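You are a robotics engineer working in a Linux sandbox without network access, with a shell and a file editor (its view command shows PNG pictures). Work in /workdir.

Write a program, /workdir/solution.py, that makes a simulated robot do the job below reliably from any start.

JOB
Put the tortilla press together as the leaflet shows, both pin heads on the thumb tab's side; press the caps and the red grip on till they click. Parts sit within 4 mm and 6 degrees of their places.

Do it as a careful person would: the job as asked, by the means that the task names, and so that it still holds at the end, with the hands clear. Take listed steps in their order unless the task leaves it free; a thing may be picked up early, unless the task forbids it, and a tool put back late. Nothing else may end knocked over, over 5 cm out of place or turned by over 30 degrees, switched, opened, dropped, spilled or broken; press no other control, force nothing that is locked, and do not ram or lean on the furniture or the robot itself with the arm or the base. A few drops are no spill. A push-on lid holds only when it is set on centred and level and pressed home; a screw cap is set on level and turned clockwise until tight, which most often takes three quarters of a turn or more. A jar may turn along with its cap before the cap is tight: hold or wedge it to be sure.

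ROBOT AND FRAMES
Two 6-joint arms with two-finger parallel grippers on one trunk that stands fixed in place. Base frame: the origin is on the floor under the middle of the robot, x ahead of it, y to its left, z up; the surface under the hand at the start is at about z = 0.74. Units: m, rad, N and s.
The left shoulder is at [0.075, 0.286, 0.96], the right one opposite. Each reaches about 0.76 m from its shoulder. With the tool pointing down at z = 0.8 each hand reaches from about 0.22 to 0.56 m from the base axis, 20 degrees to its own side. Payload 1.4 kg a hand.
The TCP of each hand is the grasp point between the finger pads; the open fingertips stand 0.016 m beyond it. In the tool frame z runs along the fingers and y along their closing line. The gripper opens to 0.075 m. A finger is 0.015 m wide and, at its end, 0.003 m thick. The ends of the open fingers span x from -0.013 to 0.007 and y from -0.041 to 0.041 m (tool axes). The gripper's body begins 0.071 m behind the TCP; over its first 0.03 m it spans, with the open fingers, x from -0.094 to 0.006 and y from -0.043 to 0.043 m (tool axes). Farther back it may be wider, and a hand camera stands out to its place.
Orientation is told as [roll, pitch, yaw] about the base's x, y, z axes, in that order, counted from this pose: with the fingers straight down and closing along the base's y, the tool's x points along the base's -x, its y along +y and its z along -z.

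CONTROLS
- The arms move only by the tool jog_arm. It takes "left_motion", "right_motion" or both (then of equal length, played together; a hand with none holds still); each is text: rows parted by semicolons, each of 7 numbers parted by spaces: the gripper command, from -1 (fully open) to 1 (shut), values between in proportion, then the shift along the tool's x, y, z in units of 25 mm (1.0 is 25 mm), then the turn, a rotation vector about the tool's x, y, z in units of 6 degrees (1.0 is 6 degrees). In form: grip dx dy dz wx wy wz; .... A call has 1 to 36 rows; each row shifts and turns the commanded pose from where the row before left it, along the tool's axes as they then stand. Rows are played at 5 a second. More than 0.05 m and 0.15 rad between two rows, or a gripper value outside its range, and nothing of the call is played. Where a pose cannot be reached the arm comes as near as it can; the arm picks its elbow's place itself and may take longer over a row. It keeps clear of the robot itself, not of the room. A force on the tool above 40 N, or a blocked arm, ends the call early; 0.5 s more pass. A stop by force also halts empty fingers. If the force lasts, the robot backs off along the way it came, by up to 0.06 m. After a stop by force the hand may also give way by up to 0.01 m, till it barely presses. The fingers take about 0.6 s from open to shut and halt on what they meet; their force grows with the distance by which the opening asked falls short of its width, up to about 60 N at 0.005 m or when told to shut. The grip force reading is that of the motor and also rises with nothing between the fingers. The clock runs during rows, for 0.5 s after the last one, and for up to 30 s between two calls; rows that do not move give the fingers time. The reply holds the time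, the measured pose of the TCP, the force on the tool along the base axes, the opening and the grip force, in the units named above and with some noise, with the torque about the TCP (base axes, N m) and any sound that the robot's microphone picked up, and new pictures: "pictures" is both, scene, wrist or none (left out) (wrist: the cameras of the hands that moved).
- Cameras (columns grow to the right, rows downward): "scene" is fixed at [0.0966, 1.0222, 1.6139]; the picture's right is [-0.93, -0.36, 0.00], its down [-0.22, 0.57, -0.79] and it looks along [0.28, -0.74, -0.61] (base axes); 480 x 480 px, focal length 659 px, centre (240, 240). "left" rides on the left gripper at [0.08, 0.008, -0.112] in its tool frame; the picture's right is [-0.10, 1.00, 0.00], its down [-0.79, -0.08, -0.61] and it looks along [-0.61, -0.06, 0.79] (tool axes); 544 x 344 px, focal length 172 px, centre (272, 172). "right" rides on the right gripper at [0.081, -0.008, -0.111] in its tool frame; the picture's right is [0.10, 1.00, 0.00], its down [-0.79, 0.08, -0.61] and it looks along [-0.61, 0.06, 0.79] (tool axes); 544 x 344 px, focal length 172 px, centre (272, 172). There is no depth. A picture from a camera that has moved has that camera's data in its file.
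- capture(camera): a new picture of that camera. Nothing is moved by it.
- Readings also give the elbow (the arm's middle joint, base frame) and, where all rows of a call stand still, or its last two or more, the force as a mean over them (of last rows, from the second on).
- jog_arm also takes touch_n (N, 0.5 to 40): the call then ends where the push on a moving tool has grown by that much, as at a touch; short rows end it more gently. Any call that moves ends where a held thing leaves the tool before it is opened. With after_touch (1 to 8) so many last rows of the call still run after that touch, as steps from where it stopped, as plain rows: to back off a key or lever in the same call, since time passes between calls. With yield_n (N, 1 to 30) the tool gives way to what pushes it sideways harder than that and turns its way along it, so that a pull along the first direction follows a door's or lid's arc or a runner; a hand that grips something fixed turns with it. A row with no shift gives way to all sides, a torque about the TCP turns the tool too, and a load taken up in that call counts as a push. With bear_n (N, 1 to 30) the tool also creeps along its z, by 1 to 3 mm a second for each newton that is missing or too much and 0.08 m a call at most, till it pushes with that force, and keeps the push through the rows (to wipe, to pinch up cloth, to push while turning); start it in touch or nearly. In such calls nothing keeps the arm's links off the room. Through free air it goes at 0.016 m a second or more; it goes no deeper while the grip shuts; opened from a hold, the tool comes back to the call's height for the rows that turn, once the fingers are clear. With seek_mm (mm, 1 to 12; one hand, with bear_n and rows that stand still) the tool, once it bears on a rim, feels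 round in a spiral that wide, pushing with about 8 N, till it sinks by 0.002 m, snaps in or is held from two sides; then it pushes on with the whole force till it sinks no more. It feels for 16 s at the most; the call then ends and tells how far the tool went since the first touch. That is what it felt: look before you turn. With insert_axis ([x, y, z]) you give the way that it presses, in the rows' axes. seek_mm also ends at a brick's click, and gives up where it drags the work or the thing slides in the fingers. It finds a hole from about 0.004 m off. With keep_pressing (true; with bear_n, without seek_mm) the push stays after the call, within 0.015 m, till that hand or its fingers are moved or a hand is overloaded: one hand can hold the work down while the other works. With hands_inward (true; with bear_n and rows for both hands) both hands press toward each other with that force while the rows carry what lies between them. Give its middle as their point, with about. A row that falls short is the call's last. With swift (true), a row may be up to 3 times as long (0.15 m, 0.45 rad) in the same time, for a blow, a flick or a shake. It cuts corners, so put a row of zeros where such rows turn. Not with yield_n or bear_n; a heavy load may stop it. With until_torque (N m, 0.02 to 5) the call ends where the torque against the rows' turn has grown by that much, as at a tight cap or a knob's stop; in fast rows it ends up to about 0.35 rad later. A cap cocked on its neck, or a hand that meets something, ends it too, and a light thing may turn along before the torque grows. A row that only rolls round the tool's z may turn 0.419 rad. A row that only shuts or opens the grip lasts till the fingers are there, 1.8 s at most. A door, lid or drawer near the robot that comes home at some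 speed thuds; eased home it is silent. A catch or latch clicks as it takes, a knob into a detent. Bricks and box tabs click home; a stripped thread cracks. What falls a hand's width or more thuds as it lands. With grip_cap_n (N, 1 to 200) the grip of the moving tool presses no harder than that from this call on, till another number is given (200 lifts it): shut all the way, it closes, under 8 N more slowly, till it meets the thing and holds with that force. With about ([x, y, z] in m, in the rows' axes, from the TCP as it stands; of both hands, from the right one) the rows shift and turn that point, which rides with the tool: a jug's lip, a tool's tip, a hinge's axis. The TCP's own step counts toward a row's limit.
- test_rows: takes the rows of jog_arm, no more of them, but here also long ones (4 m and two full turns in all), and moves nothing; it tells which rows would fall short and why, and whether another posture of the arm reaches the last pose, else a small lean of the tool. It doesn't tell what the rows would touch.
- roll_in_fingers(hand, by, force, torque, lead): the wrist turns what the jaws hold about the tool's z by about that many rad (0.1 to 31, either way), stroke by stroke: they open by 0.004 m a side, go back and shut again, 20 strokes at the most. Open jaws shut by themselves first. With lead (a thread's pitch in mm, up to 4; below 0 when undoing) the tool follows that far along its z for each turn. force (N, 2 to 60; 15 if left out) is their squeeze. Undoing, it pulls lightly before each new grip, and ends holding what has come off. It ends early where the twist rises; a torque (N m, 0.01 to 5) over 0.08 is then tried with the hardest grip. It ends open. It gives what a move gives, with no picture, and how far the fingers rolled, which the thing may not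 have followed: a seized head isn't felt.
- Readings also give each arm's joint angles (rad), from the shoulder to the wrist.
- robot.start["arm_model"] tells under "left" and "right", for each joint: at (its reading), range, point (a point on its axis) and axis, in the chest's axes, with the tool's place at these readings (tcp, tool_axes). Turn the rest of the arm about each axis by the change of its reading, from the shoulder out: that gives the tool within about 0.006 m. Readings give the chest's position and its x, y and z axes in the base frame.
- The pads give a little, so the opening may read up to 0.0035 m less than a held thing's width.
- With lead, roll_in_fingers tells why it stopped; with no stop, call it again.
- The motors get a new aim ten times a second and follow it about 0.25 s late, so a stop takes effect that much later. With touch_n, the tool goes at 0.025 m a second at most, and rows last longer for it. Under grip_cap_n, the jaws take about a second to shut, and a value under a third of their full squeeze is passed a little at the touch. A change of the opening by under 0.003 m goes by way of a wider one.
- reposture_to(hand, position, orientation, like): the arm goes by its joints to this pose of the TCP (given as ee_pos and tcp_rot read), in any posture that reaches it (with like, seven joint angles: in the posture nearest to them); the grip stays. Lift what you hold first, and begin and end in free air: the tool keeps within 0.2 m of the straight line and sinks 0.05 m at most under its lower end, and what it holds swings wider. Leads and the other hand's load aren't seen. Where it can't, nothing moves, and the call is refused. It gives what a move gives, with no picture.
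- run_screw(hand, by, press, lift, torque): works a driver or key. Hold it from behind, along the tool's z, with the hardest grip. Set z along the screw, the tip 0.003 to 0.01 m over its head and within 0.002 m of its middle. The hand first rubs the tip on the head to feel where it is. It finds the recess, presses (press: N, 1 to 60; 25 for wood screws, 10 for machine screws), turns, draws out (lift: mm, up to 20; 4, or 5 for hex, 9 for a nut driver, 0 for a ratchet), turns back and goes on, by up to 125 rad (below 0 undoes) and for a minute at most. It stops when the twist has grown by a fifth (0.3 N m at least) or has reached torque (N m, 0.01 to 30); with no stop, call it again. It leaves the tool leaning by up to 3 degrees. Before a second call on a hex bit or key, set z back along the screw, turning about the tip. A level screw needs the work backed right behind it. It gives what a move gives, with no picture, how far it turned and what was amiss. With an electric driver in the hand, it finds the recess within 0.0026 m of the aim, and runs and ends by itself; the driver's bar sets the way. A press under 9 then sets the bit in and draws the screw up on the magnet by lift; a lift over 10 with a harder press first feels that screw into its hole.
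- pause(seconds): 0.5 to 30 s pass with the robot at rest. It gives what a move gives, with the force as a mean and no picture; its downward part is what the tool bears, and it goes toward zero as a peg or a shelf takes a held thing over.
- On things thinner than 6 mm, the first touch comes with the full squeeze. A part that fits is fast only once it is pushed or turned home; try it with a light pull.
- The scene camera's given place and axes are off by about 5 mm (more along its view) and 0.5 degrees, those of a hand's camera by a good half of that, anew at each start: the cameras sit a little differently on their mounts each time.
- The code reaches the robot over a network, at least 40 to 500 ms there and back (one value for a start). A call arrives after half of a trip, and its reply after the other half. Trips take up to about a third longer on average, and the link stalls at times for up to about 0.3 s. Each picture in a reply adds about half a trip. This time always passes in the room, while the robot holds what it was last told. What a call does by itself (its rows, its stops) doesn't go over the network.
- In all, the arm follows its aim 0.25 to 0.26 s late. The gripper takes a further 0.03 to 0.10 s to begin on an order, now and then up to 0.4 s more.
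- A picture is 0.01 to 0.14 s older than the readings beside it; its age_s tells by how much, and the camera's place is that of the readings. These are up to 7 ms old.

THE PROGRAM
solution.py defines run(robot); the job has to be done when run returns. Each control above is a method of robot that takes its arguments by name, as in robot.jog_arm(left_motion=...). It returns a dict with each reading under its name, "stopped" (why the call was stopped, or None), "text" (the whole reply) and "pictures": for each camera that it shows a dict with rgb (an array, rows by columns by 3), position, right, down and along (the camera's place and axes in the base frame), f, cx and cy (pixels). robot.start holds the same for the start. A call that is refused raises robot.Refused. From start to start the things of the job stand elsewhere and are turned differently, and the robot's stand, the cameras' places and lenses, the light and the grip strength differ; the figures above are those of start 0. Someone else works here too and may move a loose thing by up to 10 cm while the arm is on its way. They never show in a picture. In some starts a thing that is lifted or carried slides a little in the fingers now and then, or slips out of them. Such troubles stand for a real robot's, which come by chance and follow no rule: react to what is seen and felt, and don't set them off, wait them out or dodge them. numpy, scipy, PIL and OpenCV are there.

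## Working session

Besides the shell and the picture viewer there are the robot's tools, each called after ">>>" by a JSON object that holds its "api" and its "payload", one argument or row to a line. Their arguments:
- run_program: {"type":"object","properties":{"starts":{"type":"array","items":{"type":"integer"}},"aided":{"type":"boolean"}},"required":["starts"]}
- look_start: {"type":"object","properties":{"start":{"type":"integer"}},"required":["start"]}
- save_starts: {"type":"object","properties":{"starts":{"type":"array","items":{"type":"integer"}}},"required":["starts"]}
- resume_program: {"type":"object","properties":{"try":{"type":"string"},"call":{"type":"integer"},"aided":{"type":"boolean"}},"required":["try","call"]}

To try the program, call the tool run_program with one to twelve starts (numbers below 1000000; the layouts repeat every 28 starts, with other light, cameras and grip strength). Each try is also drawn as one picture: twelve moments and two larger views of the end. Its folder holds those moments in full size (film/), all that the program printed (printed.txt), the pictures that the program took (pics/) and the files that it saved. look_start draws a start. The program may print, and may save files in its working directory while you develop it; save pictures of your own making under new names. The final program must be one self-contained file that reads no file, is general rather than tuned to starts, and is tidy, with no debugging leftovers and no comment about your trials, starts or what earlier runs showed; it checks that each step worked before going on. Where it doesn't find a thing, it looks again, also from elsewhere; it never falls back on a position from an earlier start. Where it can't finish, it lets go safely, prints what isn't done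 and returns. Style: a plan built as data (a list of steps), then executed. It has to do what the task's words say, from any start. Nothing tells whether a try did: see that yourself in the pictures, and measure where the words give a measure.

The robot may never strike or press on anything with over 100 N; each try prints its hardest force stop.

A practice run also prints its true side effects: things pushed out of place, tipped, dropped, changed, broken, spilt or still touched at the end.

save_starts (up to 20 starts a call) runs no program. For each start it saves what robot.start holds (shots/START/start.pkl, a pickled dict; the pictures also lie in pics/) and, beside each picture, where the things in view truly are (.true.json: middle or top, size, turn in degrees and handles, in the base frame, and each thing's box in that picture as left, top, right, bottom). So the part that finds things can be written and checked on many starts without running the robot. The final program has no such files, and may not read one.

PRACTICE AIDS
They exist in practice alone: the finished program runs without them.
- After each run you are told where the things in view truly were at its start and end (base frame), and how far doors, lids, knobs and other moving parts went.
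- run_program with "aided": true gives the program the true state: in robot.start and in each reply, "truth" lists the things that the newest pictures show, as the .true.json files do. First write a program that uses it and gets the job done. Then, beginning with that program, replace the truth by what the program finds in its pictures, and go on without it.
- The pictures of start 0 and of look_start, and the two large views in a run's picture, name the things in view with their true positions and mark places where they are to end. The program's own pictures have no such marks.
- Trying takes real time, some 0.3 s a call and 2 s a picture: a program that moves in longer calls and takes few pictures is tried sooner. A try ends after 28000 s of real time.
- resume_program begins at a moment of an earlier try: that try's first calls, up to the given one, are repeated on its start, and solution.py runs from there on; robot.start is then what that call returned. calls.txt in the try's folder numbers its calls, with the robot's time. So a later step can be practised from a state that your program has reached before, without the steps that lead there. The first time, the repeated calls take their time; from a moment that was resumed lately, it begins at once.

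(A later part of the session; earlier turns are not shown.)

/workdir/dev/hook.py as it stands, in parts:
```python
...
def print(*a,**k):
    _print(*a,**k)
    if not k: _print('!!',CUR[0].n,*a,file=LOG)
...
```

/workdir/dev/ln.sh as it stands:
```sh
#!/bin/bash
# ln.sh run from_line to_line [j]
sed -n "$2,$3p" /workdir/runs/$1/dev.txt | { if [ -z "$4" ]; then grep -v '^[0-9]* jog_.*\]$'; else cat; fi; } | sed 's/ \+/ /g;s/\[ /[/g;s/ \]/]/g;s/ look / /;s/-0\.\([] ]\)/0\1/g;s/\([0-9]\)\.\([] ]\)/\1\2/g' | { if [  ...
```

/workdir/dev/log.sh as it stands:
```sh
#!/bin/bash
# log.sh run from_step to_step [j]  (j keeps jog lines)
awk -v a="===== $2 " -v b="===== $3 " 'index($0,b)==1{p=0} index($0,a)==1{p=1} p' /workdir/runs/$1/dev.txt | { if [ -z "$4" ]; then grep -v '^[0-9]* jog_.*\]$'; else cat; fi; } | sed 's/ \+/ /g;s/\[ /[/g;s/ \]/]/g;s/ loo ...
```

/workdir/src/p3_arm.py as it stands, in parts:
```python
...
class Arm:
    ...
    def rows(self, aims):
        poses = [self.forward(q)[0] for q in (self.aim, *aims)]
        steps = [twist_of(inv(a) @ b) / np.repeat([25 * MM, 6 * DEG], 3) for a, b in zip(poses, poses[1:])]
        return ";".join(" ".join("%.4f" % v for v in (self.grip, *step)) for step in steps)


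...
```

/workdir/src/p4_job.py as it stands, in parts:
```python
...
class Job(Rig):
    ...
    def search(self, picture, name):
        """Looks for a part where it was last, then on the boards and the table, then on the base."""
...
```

View /tmp/a.png

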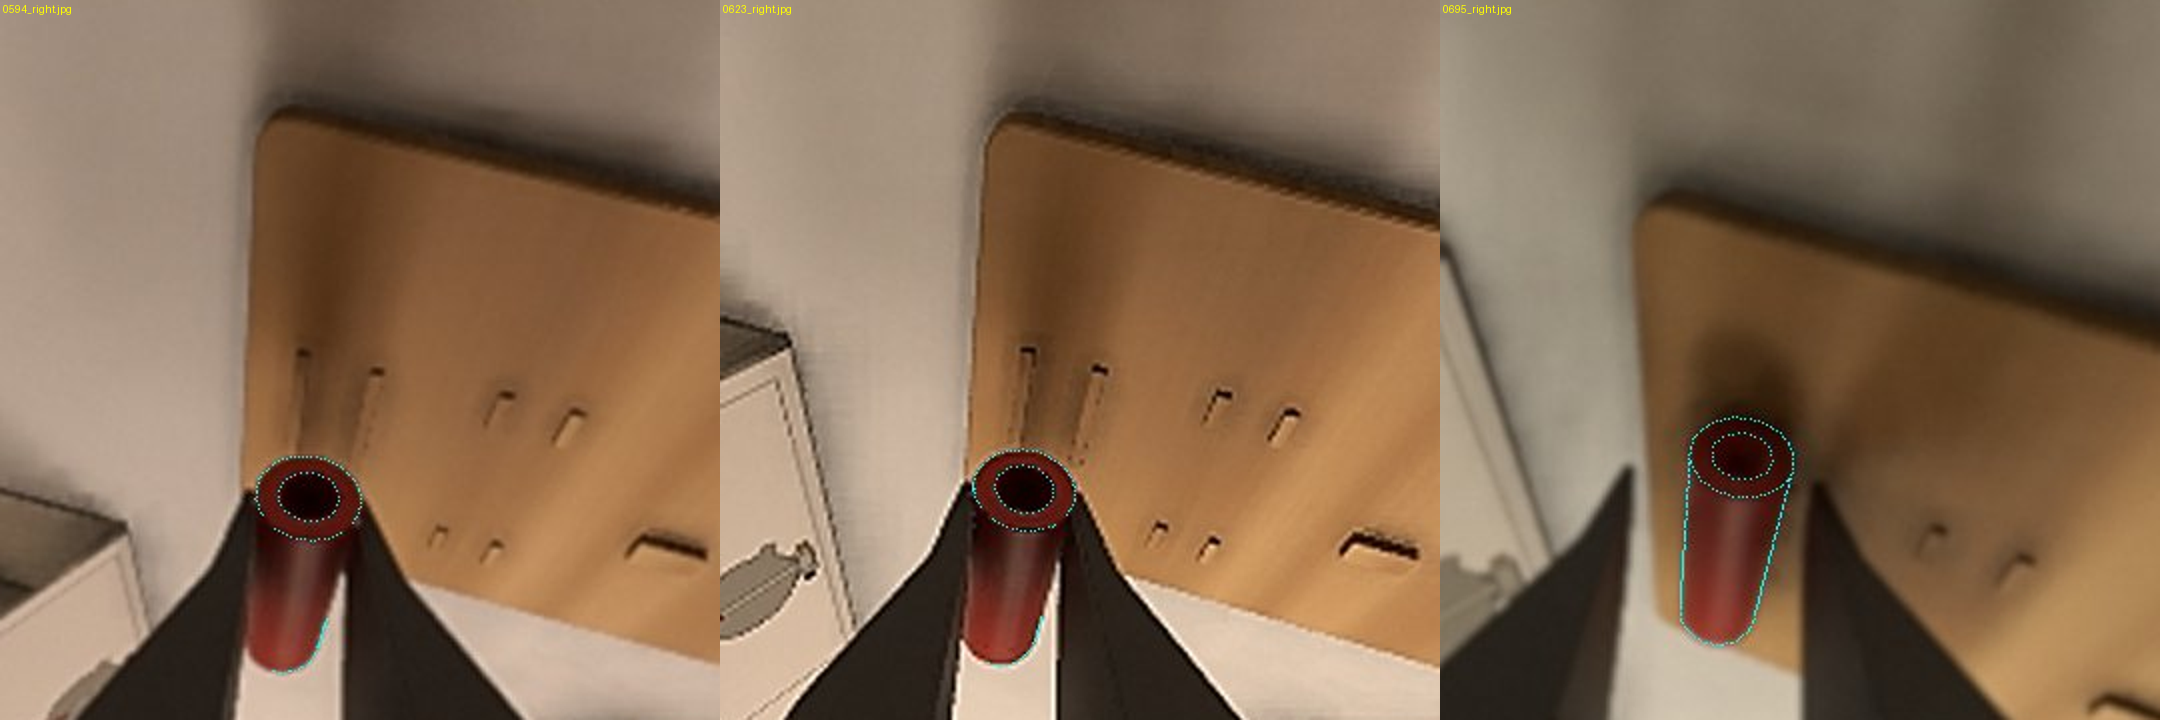

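```bash
cd /workdir && dev/log.sh 046_start2805 0 2 j | head -50; dev/log.sh 046_start2812 8 9 | sed -n 14,75p
```

```text
===== 0 find the parts
1 repo r p[452 -217.8 959.7] gap 75.1 F[-5.8, 1.1, -2.7]
2 jog_ r p[453.8 -217 961.3] gap 75.1 F[-5.3, 0.5, -1.6]
3 repo l p[455.2 219.8 961] gap 75.0 F[-4.0, 2.3, -2.7]
4 jog_ l p[455.8 221.6 961.1] gap 75.0 F[-4.5, 0.7, -0.7]
 5 find l2.6/1.1 base True [508.6 88.1 740] [0 0 -2.1] x6
 5 find l1.3/0.4 lid True [512 399.5 755.6] [0.1 0 6.8] x11
 5 find l0.1/0.0 lever True [439.2 264.1 767] [0 0 6.9] x16
 6 find r0.3/0.0 far pin True [502.7 -202.7 756.7] [0 0 2.4] x22
 6 find r2.7/0.2 near pin True [450.9 -204.3 756.7] [0 0 3.6] x27
 6 find r0.1/0.0 far cap True [559.8 -179.8 757] [0 0 -1.4] x32
 6 find r0.0/0.0 near cap True [558.5 -119.5 757] [0 0 2.6] x37
 6 find r0.1/0.0 grip True [613.2 -188.4 759] [0 0 1.5] x40
7 jog_ l p[456.3 220.9 961.6] gap 75.0 F[-3.0, 0.5, -1.5]
== saved 1 call 7
===== 1 draw the base within reach
> drag base
8 jog_ r p[299 -432.7 934.9] gap 75.1 F[3.4, -1.0, 1.9]
9 repo r p[300.4 -431.3 934.1] gap 75.1 F[0.0, -0.6, 0.8]
10 jog_ r p[300.7 -431.4 933.9] gap 75.1 F[-0.3, -0.6, 1.0]
> grasp base
11 jog_ l p[396.8 90.7 875.3] gap 75.0 F[0.5, 0.7, 2.9]
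12 jog_ l p[397.1 90.6 875.1] gap 75.0 F[0.5, -0.4, 1.8]
 13 l0.0/0.0 base 0.09 [494.1 84.3 740] [0 0 -6.9] x3
!! 13 draw the base within reach: the base does not show where it was
> recover
> withdraw left
14 jog_ l p[396.9 90.6 877.9] gap 75.0 F[-0.6, 0.7, -2.4]
> withdraw right
15 jog_ r p[300.6 -430.8 933.4] gap 75.1 F[-0.7, -0.5, 1.5]
===== 1 draw the base within reach
16 jog_ l p[444.1 57.4 961.4] gap 75.0 F[-7.9, 5.6, -2.9]
> search base
 17 l0.0/0.0 base 0.05 [494.1 84.3 740] [0 0 -6.9] x3
 17 find l1.1/0.2 base True [406.7 120.8 739.9] [0 0 -5.7] x8
> drag base
> grasp base
18 jog_ l p[315.6 125 873.2] gap 75.0 F[-1.4, -0.4, 1.7]
19 jog_ l p[315.8 124.9 873.1] gap 75.0 F[-0.8, -0.2, 1.9]
 20 l1.1/0.5 base 0.75 [408.4 121.6 739.9] [0 0 -5.7] x1
> steer left 3.5
21 jog_ l p[310.5 129.7 838.5] gap 75.0 F[-1.0, 0.0, 2.7]
 22 l0.9/0.0 base 0.75 [408.6 121.5 739.9] [0 0 -5.7] x1
< steer 3.3
> steer left 3
23 jog_ l p[314.2 128.3 804.3] gap 75.0 F[0.3, -1.0, 2.7]
 24 l0.6/0.1 base 0.74 [408.7 121.4 739.9] [0 0 -5.7] x1
< steer 1.3
25 jog_ l p[314.6 129.2 803.8] gap 62.0 F[-1.3, -2.7, 4.9]
26 jog_ l p[314.6 128.9 804.1] gap 62.0 F[-1.2, -0.1, 0.0]
 616 l2.2/0.2 r2.8/0.3 grip 0.92/0.88 ~[-9 76 25.9] [0.5 0.1 0] H[9.5 0.2 7] [159.8 0 -89.9] | B 0.78/0.80 358.5 -3.4 -2.6 x2
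> steer right 1.8
 619 l0.3/0.1 r0.9/0.4 grip 0.89/0.80 ~[0.6 65.6 -0.5] [0 -0.2 -0.4] H[9.8 0.1 6.5] [159.9 0 -89.9] | B 0.78/0.83 358.4 -3.4 -2.6 x2
< steer 0.9
> enter right 54.2
 623 l0.4/0.1 r0.8/0.3 grip 0.89/0.82 ~[2.6 59.7 -2.4] [-0.5 -0.6 -0.2] H[9.9 0.1 6.3] [159.7 0.1 -89.8] | B 0.80/0.88 358.4 -3.3 -2.5 x1
 627 l0.1/0.1 r0.1/0.4 grip 0.81/0.80 ~[0.7 55.6 -0.4] [0.4 -0.1 -0.5] H[10 0.1 6.3] [159.8 0.1 -89.8] | B 0.80/0.88 358.4 -3.4 -2.5 x1
 631 l0.3/0.0 r1.2/0.1 grip 0.69/0.79 ~[-1.5 55.7 2] [0.2 0.3 0.3] H[10 0.1 6.4] [159.5 0.1 -89.8] | B 0.79/0.86 358.3 -3.4 -2.5 x2
 635 l0.1/0.0 r0.4/0.6 grip 0.81/0.80 ~[-0.8 55.5 0.1] [0.7 0.7 0.4] H[10 0.1 6.3] [159.6 0.1 -89.8] | B 0.79/0.87 358.3 -3.4 -2.5 x1
 639 l0.1/0.0 r0.2/0.1 grip 0.80/0.80 ~[-0.9 55.4 0] [0.7 0.5 -0.2] H[10.1 0.1 6.2] [159.7 0.1 -89.8] | B 0.80/0.86 358.2 -3.4 -2.5 x1
 643 l0.2/0.1 r0.6/0.5 grip 0.87/0.85 ~[-1.7 54.7 -2.2] [-0.8 -0.2 -0.1] H[10.1 0.1 6.2] [159.7 0.1 -89.8] | B 0.78/0.88 358.2 -3.5 -2.5 x1
 647 l0.1/0.0 r1.2/0.1 grip 0.85/0.83 ~[0.9 55.5 -1.8] [0.6 0.2 0] H[10 0.1 6.2] [159.8 0.1 -89.8] | B 0.79/0.92 358.1 -3.5 -2.5 x1
 651 l0.3/0.2 r0.1/0.0 grip 0.86/0.87 ~[-0.3 55.3 -0.4] [0.3 0.3 0] H[10 0.1 6.2] [159.8 0.1 -89.8] | B 0.81/0.92 358.1 -3.5 -2.5 x1
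 655 l0.2/0.1 r0.9/0.1 grip 0.84/0.87 ~[-0.2 55.3 -1] [0.5 0.5 0.1] H[10 0.1 6.2] [159.7 0.1 -89.7] | B 0.81/0.90 358.1 -3.5 -2.4 x1
 659 l0.1/0.1 r0.7/0.1 grip 0.85/0.87 ~[-0.5 55.5 -3.4] [-0.4 0.1 0.1] H[10 0.1 6.2] [159.6 0.1 -89.7] | B 0.81/0.89 358.1 -3.5 -2.4 x1
 663 l0.1/0.0 r0.6/0.1 grip 0.84/0.85 ~[-0.3 55.4 -1.6] [0.2 0.2 -0.3] H[10 0.1 6.2] [159.6 0.1 -89.7] | B 0.80/0.90 358.2 -3.5 -2.5 x1
 667 l0.2/0.0 r0.2/0.1 grip 0.84/0.86 ~[0 55.5 -1.7] [0.4 0.1 0.1] H[10 0.1 6.1] [159.7 0.1 -89.7] | B 0.81/0.91 358 -3.4 -2.4 x1
 671 l0.1/0.0 r0.5/0.1 grip 0.84/0.86 ~[-0.2 55.3 -1.5] [0.5 0.2 -0.1] H[10 0.1 6.1] [159.8 0.1 -89.7] | B 0.82/0.91 357.9 -3.3 -2.4 x1
 675 l0.6/0.1 r0.7/0.0 grip 0.85/0.88 ~[-0.6 55.2 -1.2] [0.5 0.1 -0.1] H[10 0.1 6.1] [159.8 0.1 -89.7] | B 0.82/0.91 357.9 -3.3 -2.4 x1
 678 l0.2/0.1 r0.2/0.0 grip 0.86/0.84 ~[0.1 55.4 -3.2] [-0.3 0.1 0.7] H[10 0.1 6.1] [159.7 0.1 -89.7] | B 0.82/0.91 357.9 -3.3 -2.4 x1
 682 l0.1/0.0 r1.1/0.1 grip 0.86/0.85 ~[0 55.5 -1.4] [0.3 0.3 0.4] H[10 0.1 6.1] [159.8 0.1 -89.7] | B 0.81/0.92 357.8 -3.4 -2.4 x1
 686 l0.0/0.0 r0.8/0.3 grip 0.84/0.87 ~[0.8 55.5 -0.6] [0.2 0.5 0] H[10 0.1 6.1] [159.6 0.1 -89.7] | B 0.80/0.92 357.8 -3.4 -2.5 x1
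 690 l0.2/0.1 r0.8/0.1 grip 0.82/0.87 ~[1.3 55.5 -0.7] [0.4 0 -0.1] H[10 0.1 6.2] [159.5 0.1 -89.7] | B 0.81/0.91 357.8 -3.5 -2.5 x1
 694 l0.0/0.0 r0.3/0.1 grip 0.81/0.85 ~[0.9 55.5 -1] [0.4 0.3 0.2] H[10 0.1 6.2] [159.2 0.1 -89.7] | B 0.80/0.90 357.8 -3.5 -2.5 x1
 697 l0.0/0.0 r0.8/0.3 grip 0.85/0.89 ~[0.5 55.4 -3] [-0.6 -0.4 0] H[10 0.1 6.1] [159.2 0.1 -89.7] | B 0.80/0.90 357.8 -3.5 -2.5 x1
 701 l0.1/0.0 r0.7/0.0 grip 0.80/0.87 ~[-0.6 55.4 -1] [0.3 0.3 -0.1] H[10 0.1 6.2] [159 0.1 -89.7] | B 0.81/0.89 357.7 -3.6 -2.5 x1
 705 l0.1/0.0 r0.8/0.1 grip 0.77/0.89 ~[-0.6 55.4 -0.8] [0.1 0.3 -0.1] H[9.9 0.1 6.2] [158.8 0.1 -89.7] | B 0.81/0.91 357.7 -3.4 -2.5 x1
 709 l0.1/0.0 r0.9/0.1 grip 0.81/0.89 ~[-0.1 55.6 -1.5] [0.6 0.2 -0.1] H[9.9 0.1 6.3] [158.8 0.1 -89.7] | B 0.82/0.91 357.6 -3.4 -2.5 x1
!! 710 press the red grip on: the grip sticks 56 mm before its place
> recover
> withdraw left
> withdraw right
===== 8 press the red grip on
716 repo l p[300.6 435.6 935.3] gap 0.0 F[0.2, 0.3, 1.2]
 720 l0.7/0.2 base 0.80 [357.6 -3.4 740.5] [0.1 0.1 -2.5] | lever 0.79 ~[0.1 1.2 -0.3] [-1.6 0 -0.1] x1
> press_on grip
 723 l0.6/0.2 r2.2/0.2 grip 0.91/0.85 ~[-10.8 72 24.8] [1 -0.2 0.1] H[9.9 0.1 6.5] [159.7 0.1 -89.7] | B 0.80/0.80 357.7 -3.5 -2.6 x1
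> steer right 1.8
 726 l0.1/0.0 r0.9/0.3 grip 0.89/0.82 ~[-1.7 64.6 0.2] [-0.3 0.6 0.1] H[9.9 0.1 6.4] [159.7 0.1 -89.7] | B 0.80/0.86 357.7 -3.5 -2.6 x1
 trim 1 calls 1.9 -> 0.6 [-0.6, -1.6, 0.4]
 729 l0.2/0.0 r0.3/0.2 grip 0.89/0.80 ~[-0.3 65.2 -0.2] [0 0 -0.2] H[9.9 0.1 6.3] [159.7 0.1 -89.7] | B 0.80/0.86 357.6 -3.5 -2.6 x1
< steer 0.4
> enter right 54.2
 733 l0.3/0.1 r0.8/0.2 grip 0.90/0.82 ~[2.1 60.2 -2.6] [0.1 -0.2 -0.1] H[9.9 0.1 6.3] [159.6 0.1 -89.7] | B 0.80/0.89 357.6 -3.4 -2.6 x1
 737 l0.4/0.1 r0.3/0.2 grip 0.86/0.86 ~[0.7 51.3 -0.5] [-0.4 -0.2 -0.4] H[10 0.1 6.3] [159.6 0.1 -89.7] | B 0.81/0.92 357.7 -3.4 -2.6 x1
> feed right 2.5
 742 l0.4/0.1 r1.5/0.6 grip 0.80/0.85 ~[1 35.5 -0.5] [0.4 0.2 -0.1] H[9.3 0.1 7.8] [159 0.1 -89.7] | B 0.80/0.74 358.8 -3.2 -2.4 x2
 746 l0.3/0.0 r0.6/0.3 grip 0.96/0.85 ~[0.8 23.7 -0.7] [0.8 0.1 0] H[9.1 0.1 8.1] [159 0.1 -89.7] | B 0.81/0.69 358.9 -3.3 -2.4 x2
 750 l0.2/0.0 r0.3/0.2 grip 0.96/0.84 ~[0.6 10.9 -0.9] [0.3 0.3 -0.2] H[9 0.1 8.2] [159 0.1 -89.7] | B 0.81/0.69 358.9 -3.2 -2.4 x1
 754 l0.1/0.0 r0.7/0.3 grip 0.89/0.84 ~[0.6 1.3 -0.7] [0.1 -0.2 -0.2] H[9.1 0.1 8.3] [159 0.1 -89.7] | B 0.78/0.71 358.9 -3.3 -2.4 x1
 756 l0.0/0.0 r0.0/0.0 grip 0.90/0.83 ~[0.5 1.1 -0.6] [0.1 -0.2 -0.2] H[9.2 0.1 8.3] [159 0.1 -89.7] | B 0.78/0.82 359 -3.3 -2.4 x1
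760 jog_ r p[403.2 3 814.4] gap 20.0 F[5.0, 0.6, -2.9] heard: snap
> release grip base
> withdraw right
 766 l0.6/0.1 r1.6/0.5 grip 0.93/0.92 ~[-0.2 -0.6 -0.3] [-0.1 0 0.1] | B 0.79/0.81 358.8 -3.1 -2.4 x1
== saved 9 call 767
```

```bash
cd /workdir && cat > dev/enters.py <<'E'
import sys,glob,re,numpy as np
part=sys.argv[1];V=len(sys.argv)>2 and sys.argv[2]=='v'
for run in [r for a in sys.argv[2+V:] for r in sorted(glob.glob('/workdir/runs/%s*'%a))]:
    on=0
    for l in open(run+'/dev.txt'):
        if l.startswith('> enter '): on=1;rows=[];mouth=float(l.split()[3]);n0=None;F=[];continue
        if not on: continue
        m=re.match(r'(\d+) jog_.*F\[(.*?)\]',l)
        if m: n0=n0 or int(m[1]);n1=int(m[1])
        m=re.search(r'look .*?((?:far |near )?(?:pin|cap|grip)) \S+ ~\[(.*?)\]',l)
        if m: name=m[1];rows.append(np.array(m[2].split(),float))
        if l.startswith(('> ','!!')):
            on=0
            if rows and part in name:
                f=lambda r:'(%.1f %.1f|%.1f)'%(r[0],r[2],abs(r[1])-mouth)
                print(run[-14:],name,'calls',n1-n0,'OK ' if l.startswith('> feed') else 'BAD',*[f(r) for r in (rows if V else rows[-4:])])
E
python3 dev/enters.py grip 045 046 037 033; python3 dev/enters.py pin 045 046;  python3 dev/enters.py cap 045 046
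```

```text
/045_start2800 grip calls 9 OK  (1.5 -2.5|6.5) (-0.1 0.0|-1.4) (-0.2 -0.4|-5.7)
/045_start2803 grip calls 13 OK  (-0.2 -3.0|4.8) (1.1 -2.2|1.7) (-1.5 -0.9|0.5) (0.0 -0.2|-6.3)
/045_start2817 grip calls 16 OK  (2.4 -2.0|6.3) (0.9 -2.6|2.5) (1.4 -0.5|0.9) (-3.4 -0.8|-3.9)
/045_start2823 grip calls 13 OK  (3.5 -1.8|3.5) (2.1 0.0|1.1) (-0.7 1.0|1.1) (-1.2 -0.9|-9.0)
/045_start2826 grip calls 9 OK  (2.2 -2.9|5.3) (-0.5 0.9|0.2) (-1.4 1.9|-4.7)
/046_start2801 grip calls 16 OK  (2.5 -2.6|4.6) (1.3 1.0|1.7) (0.6 1.2|1.5) (0.0 1.5|1.4)
/046_start2802 grip calls 27 OK  (-0.8 0.6|1.6) (-1.5 0.5|1.5) (-2.6 -2.5|0.7) (-0.5 -1.5|0.3)
/046_start2804 grip calls 12 OK  (3.0 -1.2|5.8) (0.5 -0.1|0.7) (-1.3 -0.4|-3.3)
/046_start2805 grip calls 13 OK  (1.8 -2.6|5.8) (2.7 -2.1|1.4) (-1.0 -1.0|-1.6) (-0.2 -0.7|-7.1)
/046_start2806 grip calls 12 OK  (3.0 -1.6|5.6) (-0.5 -0.5|1.6) (0.3 -0.1|-2.5)
/046_start2809 grip calls 8 OK  (2.7 -2.2|5.1) (0.4 -1.0|-1.3)
/046_start2812 grip calls 90 BAD (0.5 -3.0|1.2) (-0.6 -1.0|1.2) (-0.6 -0.8|1.2) (-0.1 -1.5|1.4)
/046_start2812 grip calls 8 OK  (2.1 -2.6|6.0) (0.7 -0.5|-2.9)
/046_start2813 grip calls 9 OK  (-0.7 -3.7|6.8) (0.8 -0.2|0.9) (0.3 -0.5|-6.1)
/046_start2827 grip calls 5 OK  (2.6 -2.6|3.4) (1.1 0.2|-4.2)
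037_start30014 grip calls 9 OK  (3.7 -1.6|3.7) (-0.9 0.4|-0.1) (-1.2 -0.4|-4.2)
037_start40015 grip calls 5 OK  (2.0 -2.7|4.3) (0.4 -0.6|-4.5)
/045_start2800 far pin calls 28 OK  (2.9 2.7|2.5) (0.2 -0.1|2.0) (0.4 0.3|0.8) (-0.7 0.5|-3.8)
/045_start2800 near pin calls 59 OK  (-0.8 -1.3|-2.3) (2.4 6.2|-1.2) (1.8 3.1|-0.6) (0.3 -0.2|-3.3)
/045_start2803 far pin calls 28 OK  (-0.8 -0.8|3.0) (-0.4 -3.0|2.6) (0.7 -0.4|0.4) (1.0 -0.6|-2.0)
/045_start2803 near pin calls 28 OK  (0.2 -2.5|3.3) (0.4 -2.7|1.0) (-1.4 -2.3|-1.6) (0.4 -0.1|-3.2)
/045_start2817 far pin calls 24 OK  (-0.1 -1.6|3.7) (0.1 -0.8|1.8) (-0.6 -0.7|0.6) (0.2 0.8|-2.8)
/045_start2817 near pin calls 60 OK  (-0.9 4.2|1.7) (2.0 1.0|0.9) (-1.3 -0.3|-1.6) (-0.5 0.3|-4.3)
/045_start2823 far pin calls 25 OK  (-0.3 1.4|-1.0) (-0.5 -1.4|-1.6) (0.0 0.1|-2.6) (-0.1 0.1|-4.2)
/045_start2823 near pin calls 25 OK  (1.2 2.8|-0.4) (0.2 1.1|-1.0) (-0.3 0.2|-2.3) (-1.0 0.2|-4.4)
/045_start2826 far pin calls 25 OK  (-1.5 0.8|2.0) (-0.3 1.8|-0.9) (-0.1 -0.1|-2.0) (0.1 -0.0|-4.7)
/045_start2826 near pin calls 25 OK  (1.1 1.8|0.2) (0.3 0.9|-0.8) (0.3 0.1|-2.6) (0.2 0.2|-5.7)
/046_start2801 far pin calls 21 OK  (0.4 1.1|2.1) (-0.9 -1.7|0.5) (-0.4 0.2|-2.3) (0.2 0.2|-5.0)
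/046_start2801 near pin calls 24 OK  (1.1 3.2|1.6) (1.5 2.4|-0.5) (-0.4 -1.5|-1.2) (-0.0 0.5|-3.8)
/046_start2802 far pin calls 17 OK  (-1.1 0.6|4.7) (-0.3 1.3|0.4) (-1.1 0.3|-2.0) (-0.0 0.3|-5.0)
/046_start2802 near pin calls 20 OK  (0.9 3.6|1.3) (-0.1 2.4|-0.4) (-1.0 0.8|-1.3) (-0.5 0.6|-1.6)
/046_start2804 far pin calls 20 OK  (-0.5 -0.6|5.7) (0.2 0.2|2.9) (0.8 0.9|-0.4) (1.1 1.1|-1.6)
/046_start2804 near pin calls 36 OK  (0.1 4.5|-0.4) (0.9 3.3|-1.2) (0.1 0.1|-2.3) (0.1 -0.3|-2.9)
/046_start2805 far pin calls 21 OK  (0.1 2.2|1.1) (0.3 -0.5|-0.2) (0.2 0.6|-3.6) (0.5 1.1|-9.1)
/046_start2805 near pin calls 28 OK  (-0.2 5.6|0.9) (-1.0 1.3|1.1) (1.4 0.0|-0.4) (-0.1 -0.3|-2.2)
/046_start2806 far pin calls 25 OK  (1.3 0.3|3.7) (1.8 1.0|0.6) (0.2 0.7|-2.3) (-0.8 0.4|-5.0)
/046_start2806 near pin calls 33 OK  (0.6 4.3|-0.8) (0.8 2.2|-1.0) (-0.5 -0.2|-3.2) (-0.3 -0.2|-4.8)
/046_start2808 far pin calls 16 OK  (-2.1 -1.1|7.6) (-1.0 -0.5|3.2) (0.4 -1.4|0.3) (-0.8 0.2|-3.1)
/046_start2808 near pin calls 28 OK  (-0.2 -0.1|4.8) (0.2 -0.6|4.5) (1.3 0.4|1.5) (0.4 -0.2|-3.0)
/046_start2809 far pin calls 25 OK  (-0.8 -0.6|6.1) (-0.9 -0.0|0.9) (-0.5 -0.2|-2.7) (-0.5 0.4|-4.6)
/046_start2809 near pin calls 20 OK  (0.4 4.1|3.9) (-1.1 1.1|1.0) (2.7 4.2|-1.9) (-0.4 -0.1|-3.9)
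/046_start2812 far pin calls 21 OK  (2.0 0.1|3.7) (0.0 1.6|0.6) (0.7 0.4|-2.1) (-0.3 0.4|-5.0)
/046_start2812 near pin calls 24 OK  (1.0 2.9|0.3) (0.1 1.0|-0.4) (0.4 -0.1|-1.1) (0.3 0.2|-2.5)
/046_start2813 far pin calls 17 OK  (0.1 -1.3|5.6) (0.8 1.7|2.1) (1.0 2.4|-0.8) (0.1 0.6|-5.3)
/046_start2813 near pin calls 67 OK  (-0.1 3.8|1.2) (0.5 0.7|1.2) (-0.5 -0.8|0.6) (-0.7 -0.2|-3.7)
/046_start2825 far pin calls 28 OK  (0.6 -0.2|4.9) (0.1 -2.8|2.4) (0.9 1.0|-1.4) (0.2 0.3|-4.0)
/046_start2825 near pin calls 25 OK  (2.3 3.1|0.9) (0.2 2.1|-0.9) (-0.0 -2.4|-0.7) (-0.2 0.3|-5.5)
/046_start2827 far pin calls 25 OK  (1.0 0.7|3.6) (0.4 0.4|0.3) (0.7 0.4|-1.7) (0.9 -0.3|-5.5)
/046_start2827 near pin calls 20 OK  (0.4 -2.8|5.5) (-2.5 -2.9|2.7) (-2.3 -4.0|0.3) (-0.1 -0.8|-2.3)
/045_start2800 far cap calls 16 OK  (-0.2 -1.8|1.7) (-0.0 -0.4|-2.0) (0.1 0.3|-3.2) (0.5 0.6|-7.1)
/045_start2800 near cap calls 15 OK  (1.5 0.6|3.4) (0.5 0.5|0.0) (0.6 0.1|-0.6) (1.1 -0.7|-3.8)
/045_start2803 far cap calls 9 OK  (-0.1 1.4|3.9) (0.8 0.2|0.2) (0.2 0.3|-2.7)
/045_start2803 near cap calls 13 OK  (1.3 1.4|2.7) (0.2 0.2|-0.3) (-0.5 1.3|-1.3) (-0.2 0.9|-5.5)
/045_start2817 far cap calls 15 OK  (-1.5 -0.0|5.2) (-0.6 -0.4|1.3) (-0.4 -0.2|-0.7) (0.3 -0.2|-1.4)
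/045_start2817 near cap calls 18 OK  (-2.2 -2.0|4.0) (1.0 1.6|0.5) (-0.4 1.0|-1.9) (0.6 0.5|-3.8)
/045_start2823 far cap calls 18 OK  (1.4 0.6|6.4) (3.3 2.8|3.4) (0.1 -1.5|0.8) (-0.0 -0.3|-2.5)
/045_start2823 near cap calls 19 OK  (-0.8 -5.1|1.8) (-0.3 -1.7|-0.4) (0.2 -0.3|-2.7) (-0.2 0.3|-4.3)
/045_start2826 far cap calls 9 OK  (0.5 -0.6|7.2) (1.1 -1.3|1.8) (-0.0 -0.5|-1.5)
/045_start2826 near cap calls 12 OK  (-2.1 -3.9|7.9) (-1.5 -4.2|3.4) (0.6 -1.8|0.8) (0.5 -0.6|-3.1)
/046_start2801 far cap calls 13 OK  (2.9 1.4|2.8) (0.9 -0.5|0.6) (0.9 -1.2|-1.3) (-0.0 -0.4|-4.7)
/046_start2801 near cap calls 16 OK  (1.7 1.4|0.2) (1.2 1.2|-0.1) (1.2 -1.0|-0.7) (0.9 -0.7|-4.4)
/046_start2802 far cap calls 12 OK  (1.1 -0.5|9.6) (-0.7 -2.2|5.1) (0.1 -1.4|1.8) (-0.4 -0.1|-2.7)
/046_start2802 near cap calls 19 OK  (-0.6 -3.8|2.9) (-0.1 -2.8|2.4) (0.4 0.6|-0.5) (0.6 0.1|-4.4)
/046_start2804 far cap calls 9 OK  (1.1 0.0|7.4) (0.4 -1.9|2.8) (-0.4 -1.5|-0.6)
/046_start2804 near cap calls 9 OK  (1.6 -1.2|6.4) (-2.6 -2.9|2.1) (0.8 -1.5|-2.5)
/046_start2805 far cap calls 12 OK  (-1.1 -1.0|5.4) (-1.2 -0.6|2.6) (1.1 1.3|-0.5) (-0.4 -0.1|-2.5)
/046_start2805 near cap calls 10 OK  (0.9 2.4|5.6) (0.1 1.6|1.9) (0.8 2.0|-1.3) (0.1 -0.2|-5.7)
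/046_start2806 far cap calls 18 OK  (0.8 1.7|3.1) (-0.3 -3.1|1.8) (0.9 -1.5|-0.2) (0.1 -0.2|-3.7)
/046_start2806 near cap calls 13 OK  (-1.0 -4.5|5.3) (-1.0 -5.0|1.1) (-0.1 -1.7|-1.2) (0.2 -0.9|-5.3)
/046_start2808 far cap calls 15 OK  (-2.0 0.5|4.8) (0.7 0.3|2.8) (-0.8 0.1|-0.8) (-0.8 -0.8|-3.4)
/046_start2808 near cap calls 18 OK  (0.0 3.9|0.9) (-0.6 1.8|0.0) (-0.4 -0.6|-1.2) (-0.4 0.4|-3.7)
/046_start2809 far cap calls 21 OK  (-1.8 -1.2|3.8) (-2.6 -2.0|2.1) (-0.7 3.1|-0.4) (-0.3 0.4|-2.2)
/046_start2809 near cap calls 27 OK  (1.6 4.7|0.7) (-1.7 3.6|1.2) (-1.9 3.2|0.7) (-1.4 0.0|0.5)
/046_start2812 far cap calls 18 OK  (0.7 0.0|3.7) (0.3 -0.2|1.2) (1.0 1.1|-0.7) (0.8 0.8|-1.1)
/046_start2812 near cap calls 16 OK  (-2.0 -4.1|3.2) (0.5 -2.5|1.3) (1.0 -0.0|-2.2) (0.6 -0.6|-7.7)
/046_start2813 far cap calls 12 OK  (0.4 -0.0|7.1) (2.1 -0.1|3.9) (2.0 -0.3|-0.1) (-0.3 -0.3|-2.0)
/046_start2813 near cap calls 18 OK  (-1.0 -3.7|2.9) (-0.7 -3.4|0.7) (0.7 -2.5|0.3) (0.6 -0.3|-3.0)
/046_start2825 far cap calls 13 OK  (-0.6 -0.4|3.3) (0.3 -0.7|-0.9) (-0.2 -0.4|-2.3) (-0.6 0.1|-7.2)
/046_start2825 near cap calls 16 OK  (0.5 2.6|0.2) (0.4 2.1|-0.6) (0.2 1.0|-2.3) (0.2 -0.4|-4.7)
/046_start2827 far cap calls 10 OK  (-2.4 -0.2|9.4) (-4.0 -1.9|5.4) (-1.9 0.3|0.6) (-0.5 -0.6|-4.8)
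/046_start2827 near cap calls 21 OK  (1.4 3.2|1.4) (-0.7 2.7|0.9) (-0.8 -0.9|-0.4) (-0.3 1.8|-2.7)
```

```bash
cd /workdir && grep -n '!!' runs/037_*/dev.txt runs/03[3-6]_*/dev.txt | cut -c1-170 | head -40
```

```text
runs/037_start1012/dev.txt:91:!! 72 lay the lid into the low fork: the lid's knuckle rests on the fork
runs/037_start1012/dev.txt:248:!! 267 push the far pin through from the thumb tab's side: the far pin sticks 74 mm before its place
runs/037_start1012/dev.txt:537:!! 565 lay the lever into the tall fork: the lever has slid in the fingers
runs/037_start1012/dev.txt:582:!! 596 lay the lever into the tall fork: the lever has slid in the fingers
runs/037_start1012/dev.txt:915:!! 936 press the near cap on: the near cap does not click
runs/037_start1012/dev.txt:1058:!! 1107 press the near cap on: the near cap sticks 68 mm before its place
runs/037_start1012/dev.txt:1185:!! 1254 press the near cap on: the near cap sticks 78 mm before its place
runs/037_start1012/dev.txt:1232:!! 1314 press the near cap on: the fingers do not get round the near cap
runs/037_start1012/dev.txt:1259:!! 1355 press the near cap on: the fingers do not get round the near cap
runs/037_start1012/dev.txt:1260:!! 1355 Not done: press the near cap on; press the red grip on; take the hands clear
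runs/037_start2013/dev.txt:228:!! 230 press the far cap on: the right hand does not reach there
runs/037_start2013/dev.txt:241:!! 235 press the far cap on: the right hand does not reach there
runs/037_start2013/dev.txt:250:!! 237 press the far cap on: the far cap is out of reach
runs/037_start2013/dev.txt:259:!! 239 press the far cap on: the far cap is out of reach
runs/037_start2013/dev.txt:268:!! 241 press the far cap on: the far cap is out of reach
runs/037_start2013/dev.txt:269:!! 241 Not done: press the far cap on; lay the lever into the tall fork; push the near pin through from the thumb tab's side; press the nea
runs/037_start30014/dev.txt:708:!! 652 The press is put together.
runs/037_start40015/dev.txt:777:!! 797 The press is put together.
runs/037_start500016/dev.txt:642:!! 631 press the near cap on: the left hand was held back on its way
runs/037_start500016/dev.txt:697:!! 680 press the near cap on: the right hand does not reach there
runs/037_start500016/dev.txt:711:!! 689 press the near cap on: the right hand was held back on its way
runs/037_start500016/dev.txt:717:!! 691 press the near cap on: the right hand does not reach there
runs/037_start500016/dev.txt:723:!! 693 press the near cap on: the right hand does not reach there
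runs/037_start500016/dev.txt:724:!! 693 Not done: press the near cap on; press the red grip on; take the hands clear
runs/037_start500016/dev.txt:730:!! 695 The hands are not clear: the right hand does not reach there
runs/037_start600018/dev.txt:345:!! 323 press the far cap on: the far cap does not click
runs/037_start600018/dev.txt:481:!! 487 press the far cap on: the far cap sticks 177 mm before its place
runs/037_start600018/dev.txt:618:!! 652 press the far cap on: the far cap sticks 175 mm before its place
runs/037_start600018/dev.txt:666:!! 713 press the far cap on: the fingers do not get round the far cap
runs/037_start600018/dev.txt:693:!! 754 press the far cap on: the fingers do not get round the far cap
runs/037_start600018/dev.txt:694:!! 754 Not done: press the far cap on; lay the lever into the tall fork; push the near pin through from the thumb tab's side; press the n
runs/033_start10/dev.txt:280:!! 282 press the far cap on: the far cap does not show where it was
runs/033_start10/dev.txt:350:!! 352 press the far cap on: the far cap does not click
runs/033_start11/dev.txt:233:!! 227 press the far cap on: the right hand does not reach there
runs/033_start11/dev.txt:241:!! 229 press the far cap on: the right hand does not reach there
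runs/033_start11/dev.txt:249:!! 231 press the far cap on: the right hand does not reach there
runs/033_start11/dev.txt:250:!! 231 Not done 4
runs/034_start11/dev.txt:106:!! 94 lay the lid into the low fork: the lid's hole is not in line with the fork's
runs/034_start11/dev.txt:423:!! 400 lay the lever into the tall fork: the lever's knuckle rests on the fork
runs/034_start11/dev.txt:555:!! 544 push the near pin through from the thumb tab's side: the near pin does not show where it was
```

```bash
cd /workdir && grep -l 'slipped' runs/*/dev.txt | while read f; do echo $f; grep -n 'slipped' $f | cut -c1-150; done; ls -d runs/037*; tail -12 runs/037_start7001/dev.txt | cut -c1-200; cat dev/fault.py 2>/dev/null | head -30
```

```text
runs/039_start7001/dev.txt
85:!! 46 lay the lid into the low fork: the lid has slipped out of the left hand
136:!! 77 lay the lid into the low fork: the lid has slipped out of the left hand
runs/046_start2811/dev.txt
70:!! 45 lay the lid into the low fork: the lid has slipped out of the left hand
runs/037_start1012
runs/037_start2013
runs/037_start30014
runs/037_start40015
runs/037_start500016
runs/037_start600018tail: cannot open 'runs/037_start7001/dev.txt' for reading: No such file or directory
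```

```bash
cd /workdir && dev/ln.sh 039_start7001 60 160 j | cut -c1-170
```

```text
29 jog_ l p[257.5 7.9 880.9] gap 74.9 F[-0.4, 0.5, -1.9]
== saved 2 call 29
===== 2 lay the lid into the low fork
> grasp lid
30 jog_ l p[529.6 325.1 852] gap 74.9 F[0.5, -0.1, 1.9]
31 jog_ l p[530.4 325.3 851.7] gap 36.2 F[-0.1, -0.4, 2.1]
 32 l3.4/1.0 lid 0.80 [530.5 323.3 755.7] [0 0.1 3.1] x1
 E base [5.3 4.3 0.6] yaw -0.2
> steer left 3.5
33 jog_ l p[533 320.8 804.9] gap 36.2 F[0.2, 0.6, 1.2]
 34 l1.5/0.5 lid 0.66 [530.5 323.6 755.8] [0 0.1 3] x2
 E base [5.3 4.3 0.6] yaw -0.2
< steer 0.8
> steer left 1.7
35 jog_ l p[534.6 319.8 781.7] gap 36.2 F[0.4, 0.7, 1.6]
 36 l0.7/0.3 lid 0.65 [530.4 323.5 755.8] [0.1 0.2 3] x1
 E base [5.3 4.2 0.6] yaw -0.2
 trim 5 calls 2.8 -> 1.6 [1.5, 0.9, -0.5]
 42 l0.3/0.3 lid 0.67 [530.5 323.3 755.8] [0.2 0.1 3] x1
 E base [5.3 4.2 0.6] yaw -0.2
< steer 1.9
43 jog_ l p[532.5 321.3 781.7] gap 15.6 F[2.9, 0.2, -0.2]
44 jog_ l p[532.5 322.5 781.5] gap 15.6 F[-5.2, 0.7, -0.9]
45 jog_ l p[533 322.1 782] gap 15.6 F[-1.7, -0.4, -4.1]
46 jog_ l p[540.9 322.9 854.7] gap 0.0 F[0.1, -0.1, 0.1] stopped in row 9 (left hand): the held thing left the tool; the commanded pose is now the measured one
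!! 46 lay the lid into the low fork: the lid has slipped out of the left hand
> recover
47 jog_ l p[541 323.1 854.6] gap 0.0 F[-0.5, 0.3, -0.3]
> withdraw left
48 jog_ l p[540.1 323.3 872.6] gap 0.0 F[-0.7, 0.4, -2.1]
49 repo l p[539.2 323.7 872.4] gap 0.0 F[0.6, 0.5, -0.1]
50 jog_ l p[539.2 323.6 872.3] gap 0.0 F[-1.2, -0.4, -0.3]
> withdraw right
51 jog_ r p[299.1 -430.1 928.9] gap 75.0 F[0.4, 0.3, 0.8]
52 repo r p[298.6 -430.5 929] gap 75.0 F[0.5, 0.4, 0.1]
53 jog_ r p[298.5 -430.6 929] gap 75.0 F[0.5, -0.2, -1.0]
===== 2 lay the lid into the low fork
54 jog_ l p[518.4 371 912.3] gap 0.0 F[-9.9, -2.5, -2.2]
> search lid
 55 l0.0/0.0 lid 0.33 [540.1 324.4 829.4] [0.3 -2.1 3] x3
 E base [4.9 1.5 0.6] yaw -0.6
 55 find l0.2/0.0 lid True [529.6 323.7 754.4] [-0.3 -1.3 2.9] x8
 E base [4.9 1.5 0.6] yaw -0.7
> grasp lid
56 jog_ l p[534.4 320.3 849.9] gap 0.0 F[0.2, 0.1, 2.3]
57 jog_ l p[535.1 320.4 848.7] gap 36.1 F[0.6, 1.0, 1.6]
 58 l1.6/0.4 lid 0.70 [529 324.2 755.4] [0 -1 2.4] x1
 E base [5 1.2 0.6] yaw -0.7
> steer left 3.5
59 jog_ l p[527.5 321.8 806.3] gap 36.1 F[0.8, -0.1, 1.6]
 60 l1.6/0.4 lid 0.72 [529.3 324.1 755.2] [0.1 -0.9 2.3] x1
 E base [5 1.2 0.6] yaw -0.7
 trim 3 calls 4.1 -> 2.4 [-7.9, -1.1, 1.3]
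 64 l0.5/0.1 lid 0.69 [529.3 324.2 755.3] [0.2 -0.7 2.3] x1
 E base [4.9 1.2 0.6] yaw -0.7
< steer 1.9
> steer left 1.7
65 jog_ l p[531.4 320.7 781.7] gap 36.1 F[0.4, 0.4, 2.5]
 66 l0.9/0.4 lid 0.72 [529.4 324 755.3] [0.3 -0.7 2.3] x1
 E base [4.9 1.2 0.6] yaw -0.7
 trim 1 calls 2.1 -> 1.3 [0.4, -2.0, 2.5]
 68 l0.9/0.3 lid 0.72 [529.5 323.9 755.4] [0.5 -0.7 2.3] x1
 E base [4.9 1.3 0.6] yaw -0.6
< steer 1.9
69 jog_ l p[531.1 322.8 781.2] gap 15.4 F[0.6, -0.1, 6.5]
70 jog_ l p[531.4 321.7 781.3] gap 15.4 F[2.0, 0.7, 1.1]
71 jog_ l p[532 322.4 782] gap 15.4 F[-2.2, -0.9, -3.4]
72 jog_ l p[528 321.5 832.9] gap 15.4 F[-1.3, 0.5, -7.4]
 73 l0.0/0.0 lid 0.70 H[15.3 -0.3 24.7] [179.9 -15.8 -179.6] x1
 E base [4.9 1.3 0.6] yaw -0.6
74 jog_ r p[298.5 -430.5 929] gap 0.0 F[-0.6, 0.9, 0.2]
75 jog_ r p[496.5 -136.5 823.7] gap 0.0 F[1.1, 0.3, 2.0]
 76 r2.9/0.7 base 0.88 [357.5 -0.5 740] [0 0 0.3] x1
 E base [4.2 1.5 0.6] yaw -0.7
> enter_fork lid
77 jog_ l p[524.6 237.5 901] gap 0.0 F[-0.8, -0.5, -0.1] stopped in row 10 (left hand): the held thing left the tool; the commanded pose is now the measured one
!! 77 lay the lid into the low fork: the lid has slipped out of the left hand
> recover
78 jog_ l p[525.4 245.3 900.9] gap 0.0 F[-1.2, -0.4, -0.1]
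> withdraw left
79 jog_ l p[525.4 245.3 900.9] gap 0.0 F[-2.1, 0.1, 0.2]
80 repo l p[525.3 244.7 901] gap 0.0 F[0.0, 0.2, 0.6]
81 jog_ l p[525.3 244.6 901.1] gap 0.0 F[1.2, 0.8, 0.2]
> withdraw right
82 jog_ r p[495 -137.7 878.9] gap 0.0 F[-0.6, 0.4, -2.6]
83 repo r p[494.2 -138.4 878] gap 0.0 F[-0.5, 0.4, -1.0]
84 jog_ r p[494.1 -138.3 877.9] gap 0.0 F[0.0, 0.1, 0.2]
===== 2 lay the lid into the low fork
85 jog_ r p[300.4 -429 928.9] gap 0.0 F[3.4, -0.4, 0.6]
86 repo r p[300.6 -428.8 928.6] gap 0.0 F[-0.7, 0.5, -0.3]
87 jog_ r p[300.6 -428.9 928.6] gap 0.0 F[-1.4, 0.6, -0.8]
88 jog_ l p[500.9 184.4 911.5] gap 0.0 F[-8.6, 2.6, -2.5]
> search lid
 89 l0.5/0.1 lid 0.27 [524 237.7 874.8] [-0.2 -2.9 1.3] x3
 E base [4.2 1 0.8] yaw -0.4
 89 find l0.2/0.0 lid True [530.7 323.6 755.8] [0.4 -0.5 1.2] x8
 E base [4.3 1.2 0.8] yaw -0.5
> grasp lid
90 jog_ l p[533.6 327 854.8] gap 0.0 F[-0.7, -0.3, 1.4]
91 jog_ l p[534.9 327 854.6] gap 36.3 F[0.9, 0.6, 1.3]
 92 l4.1/0.2 lid 0.69 [531 322.4 755.5] [0 -1.1 1.2] x1
```

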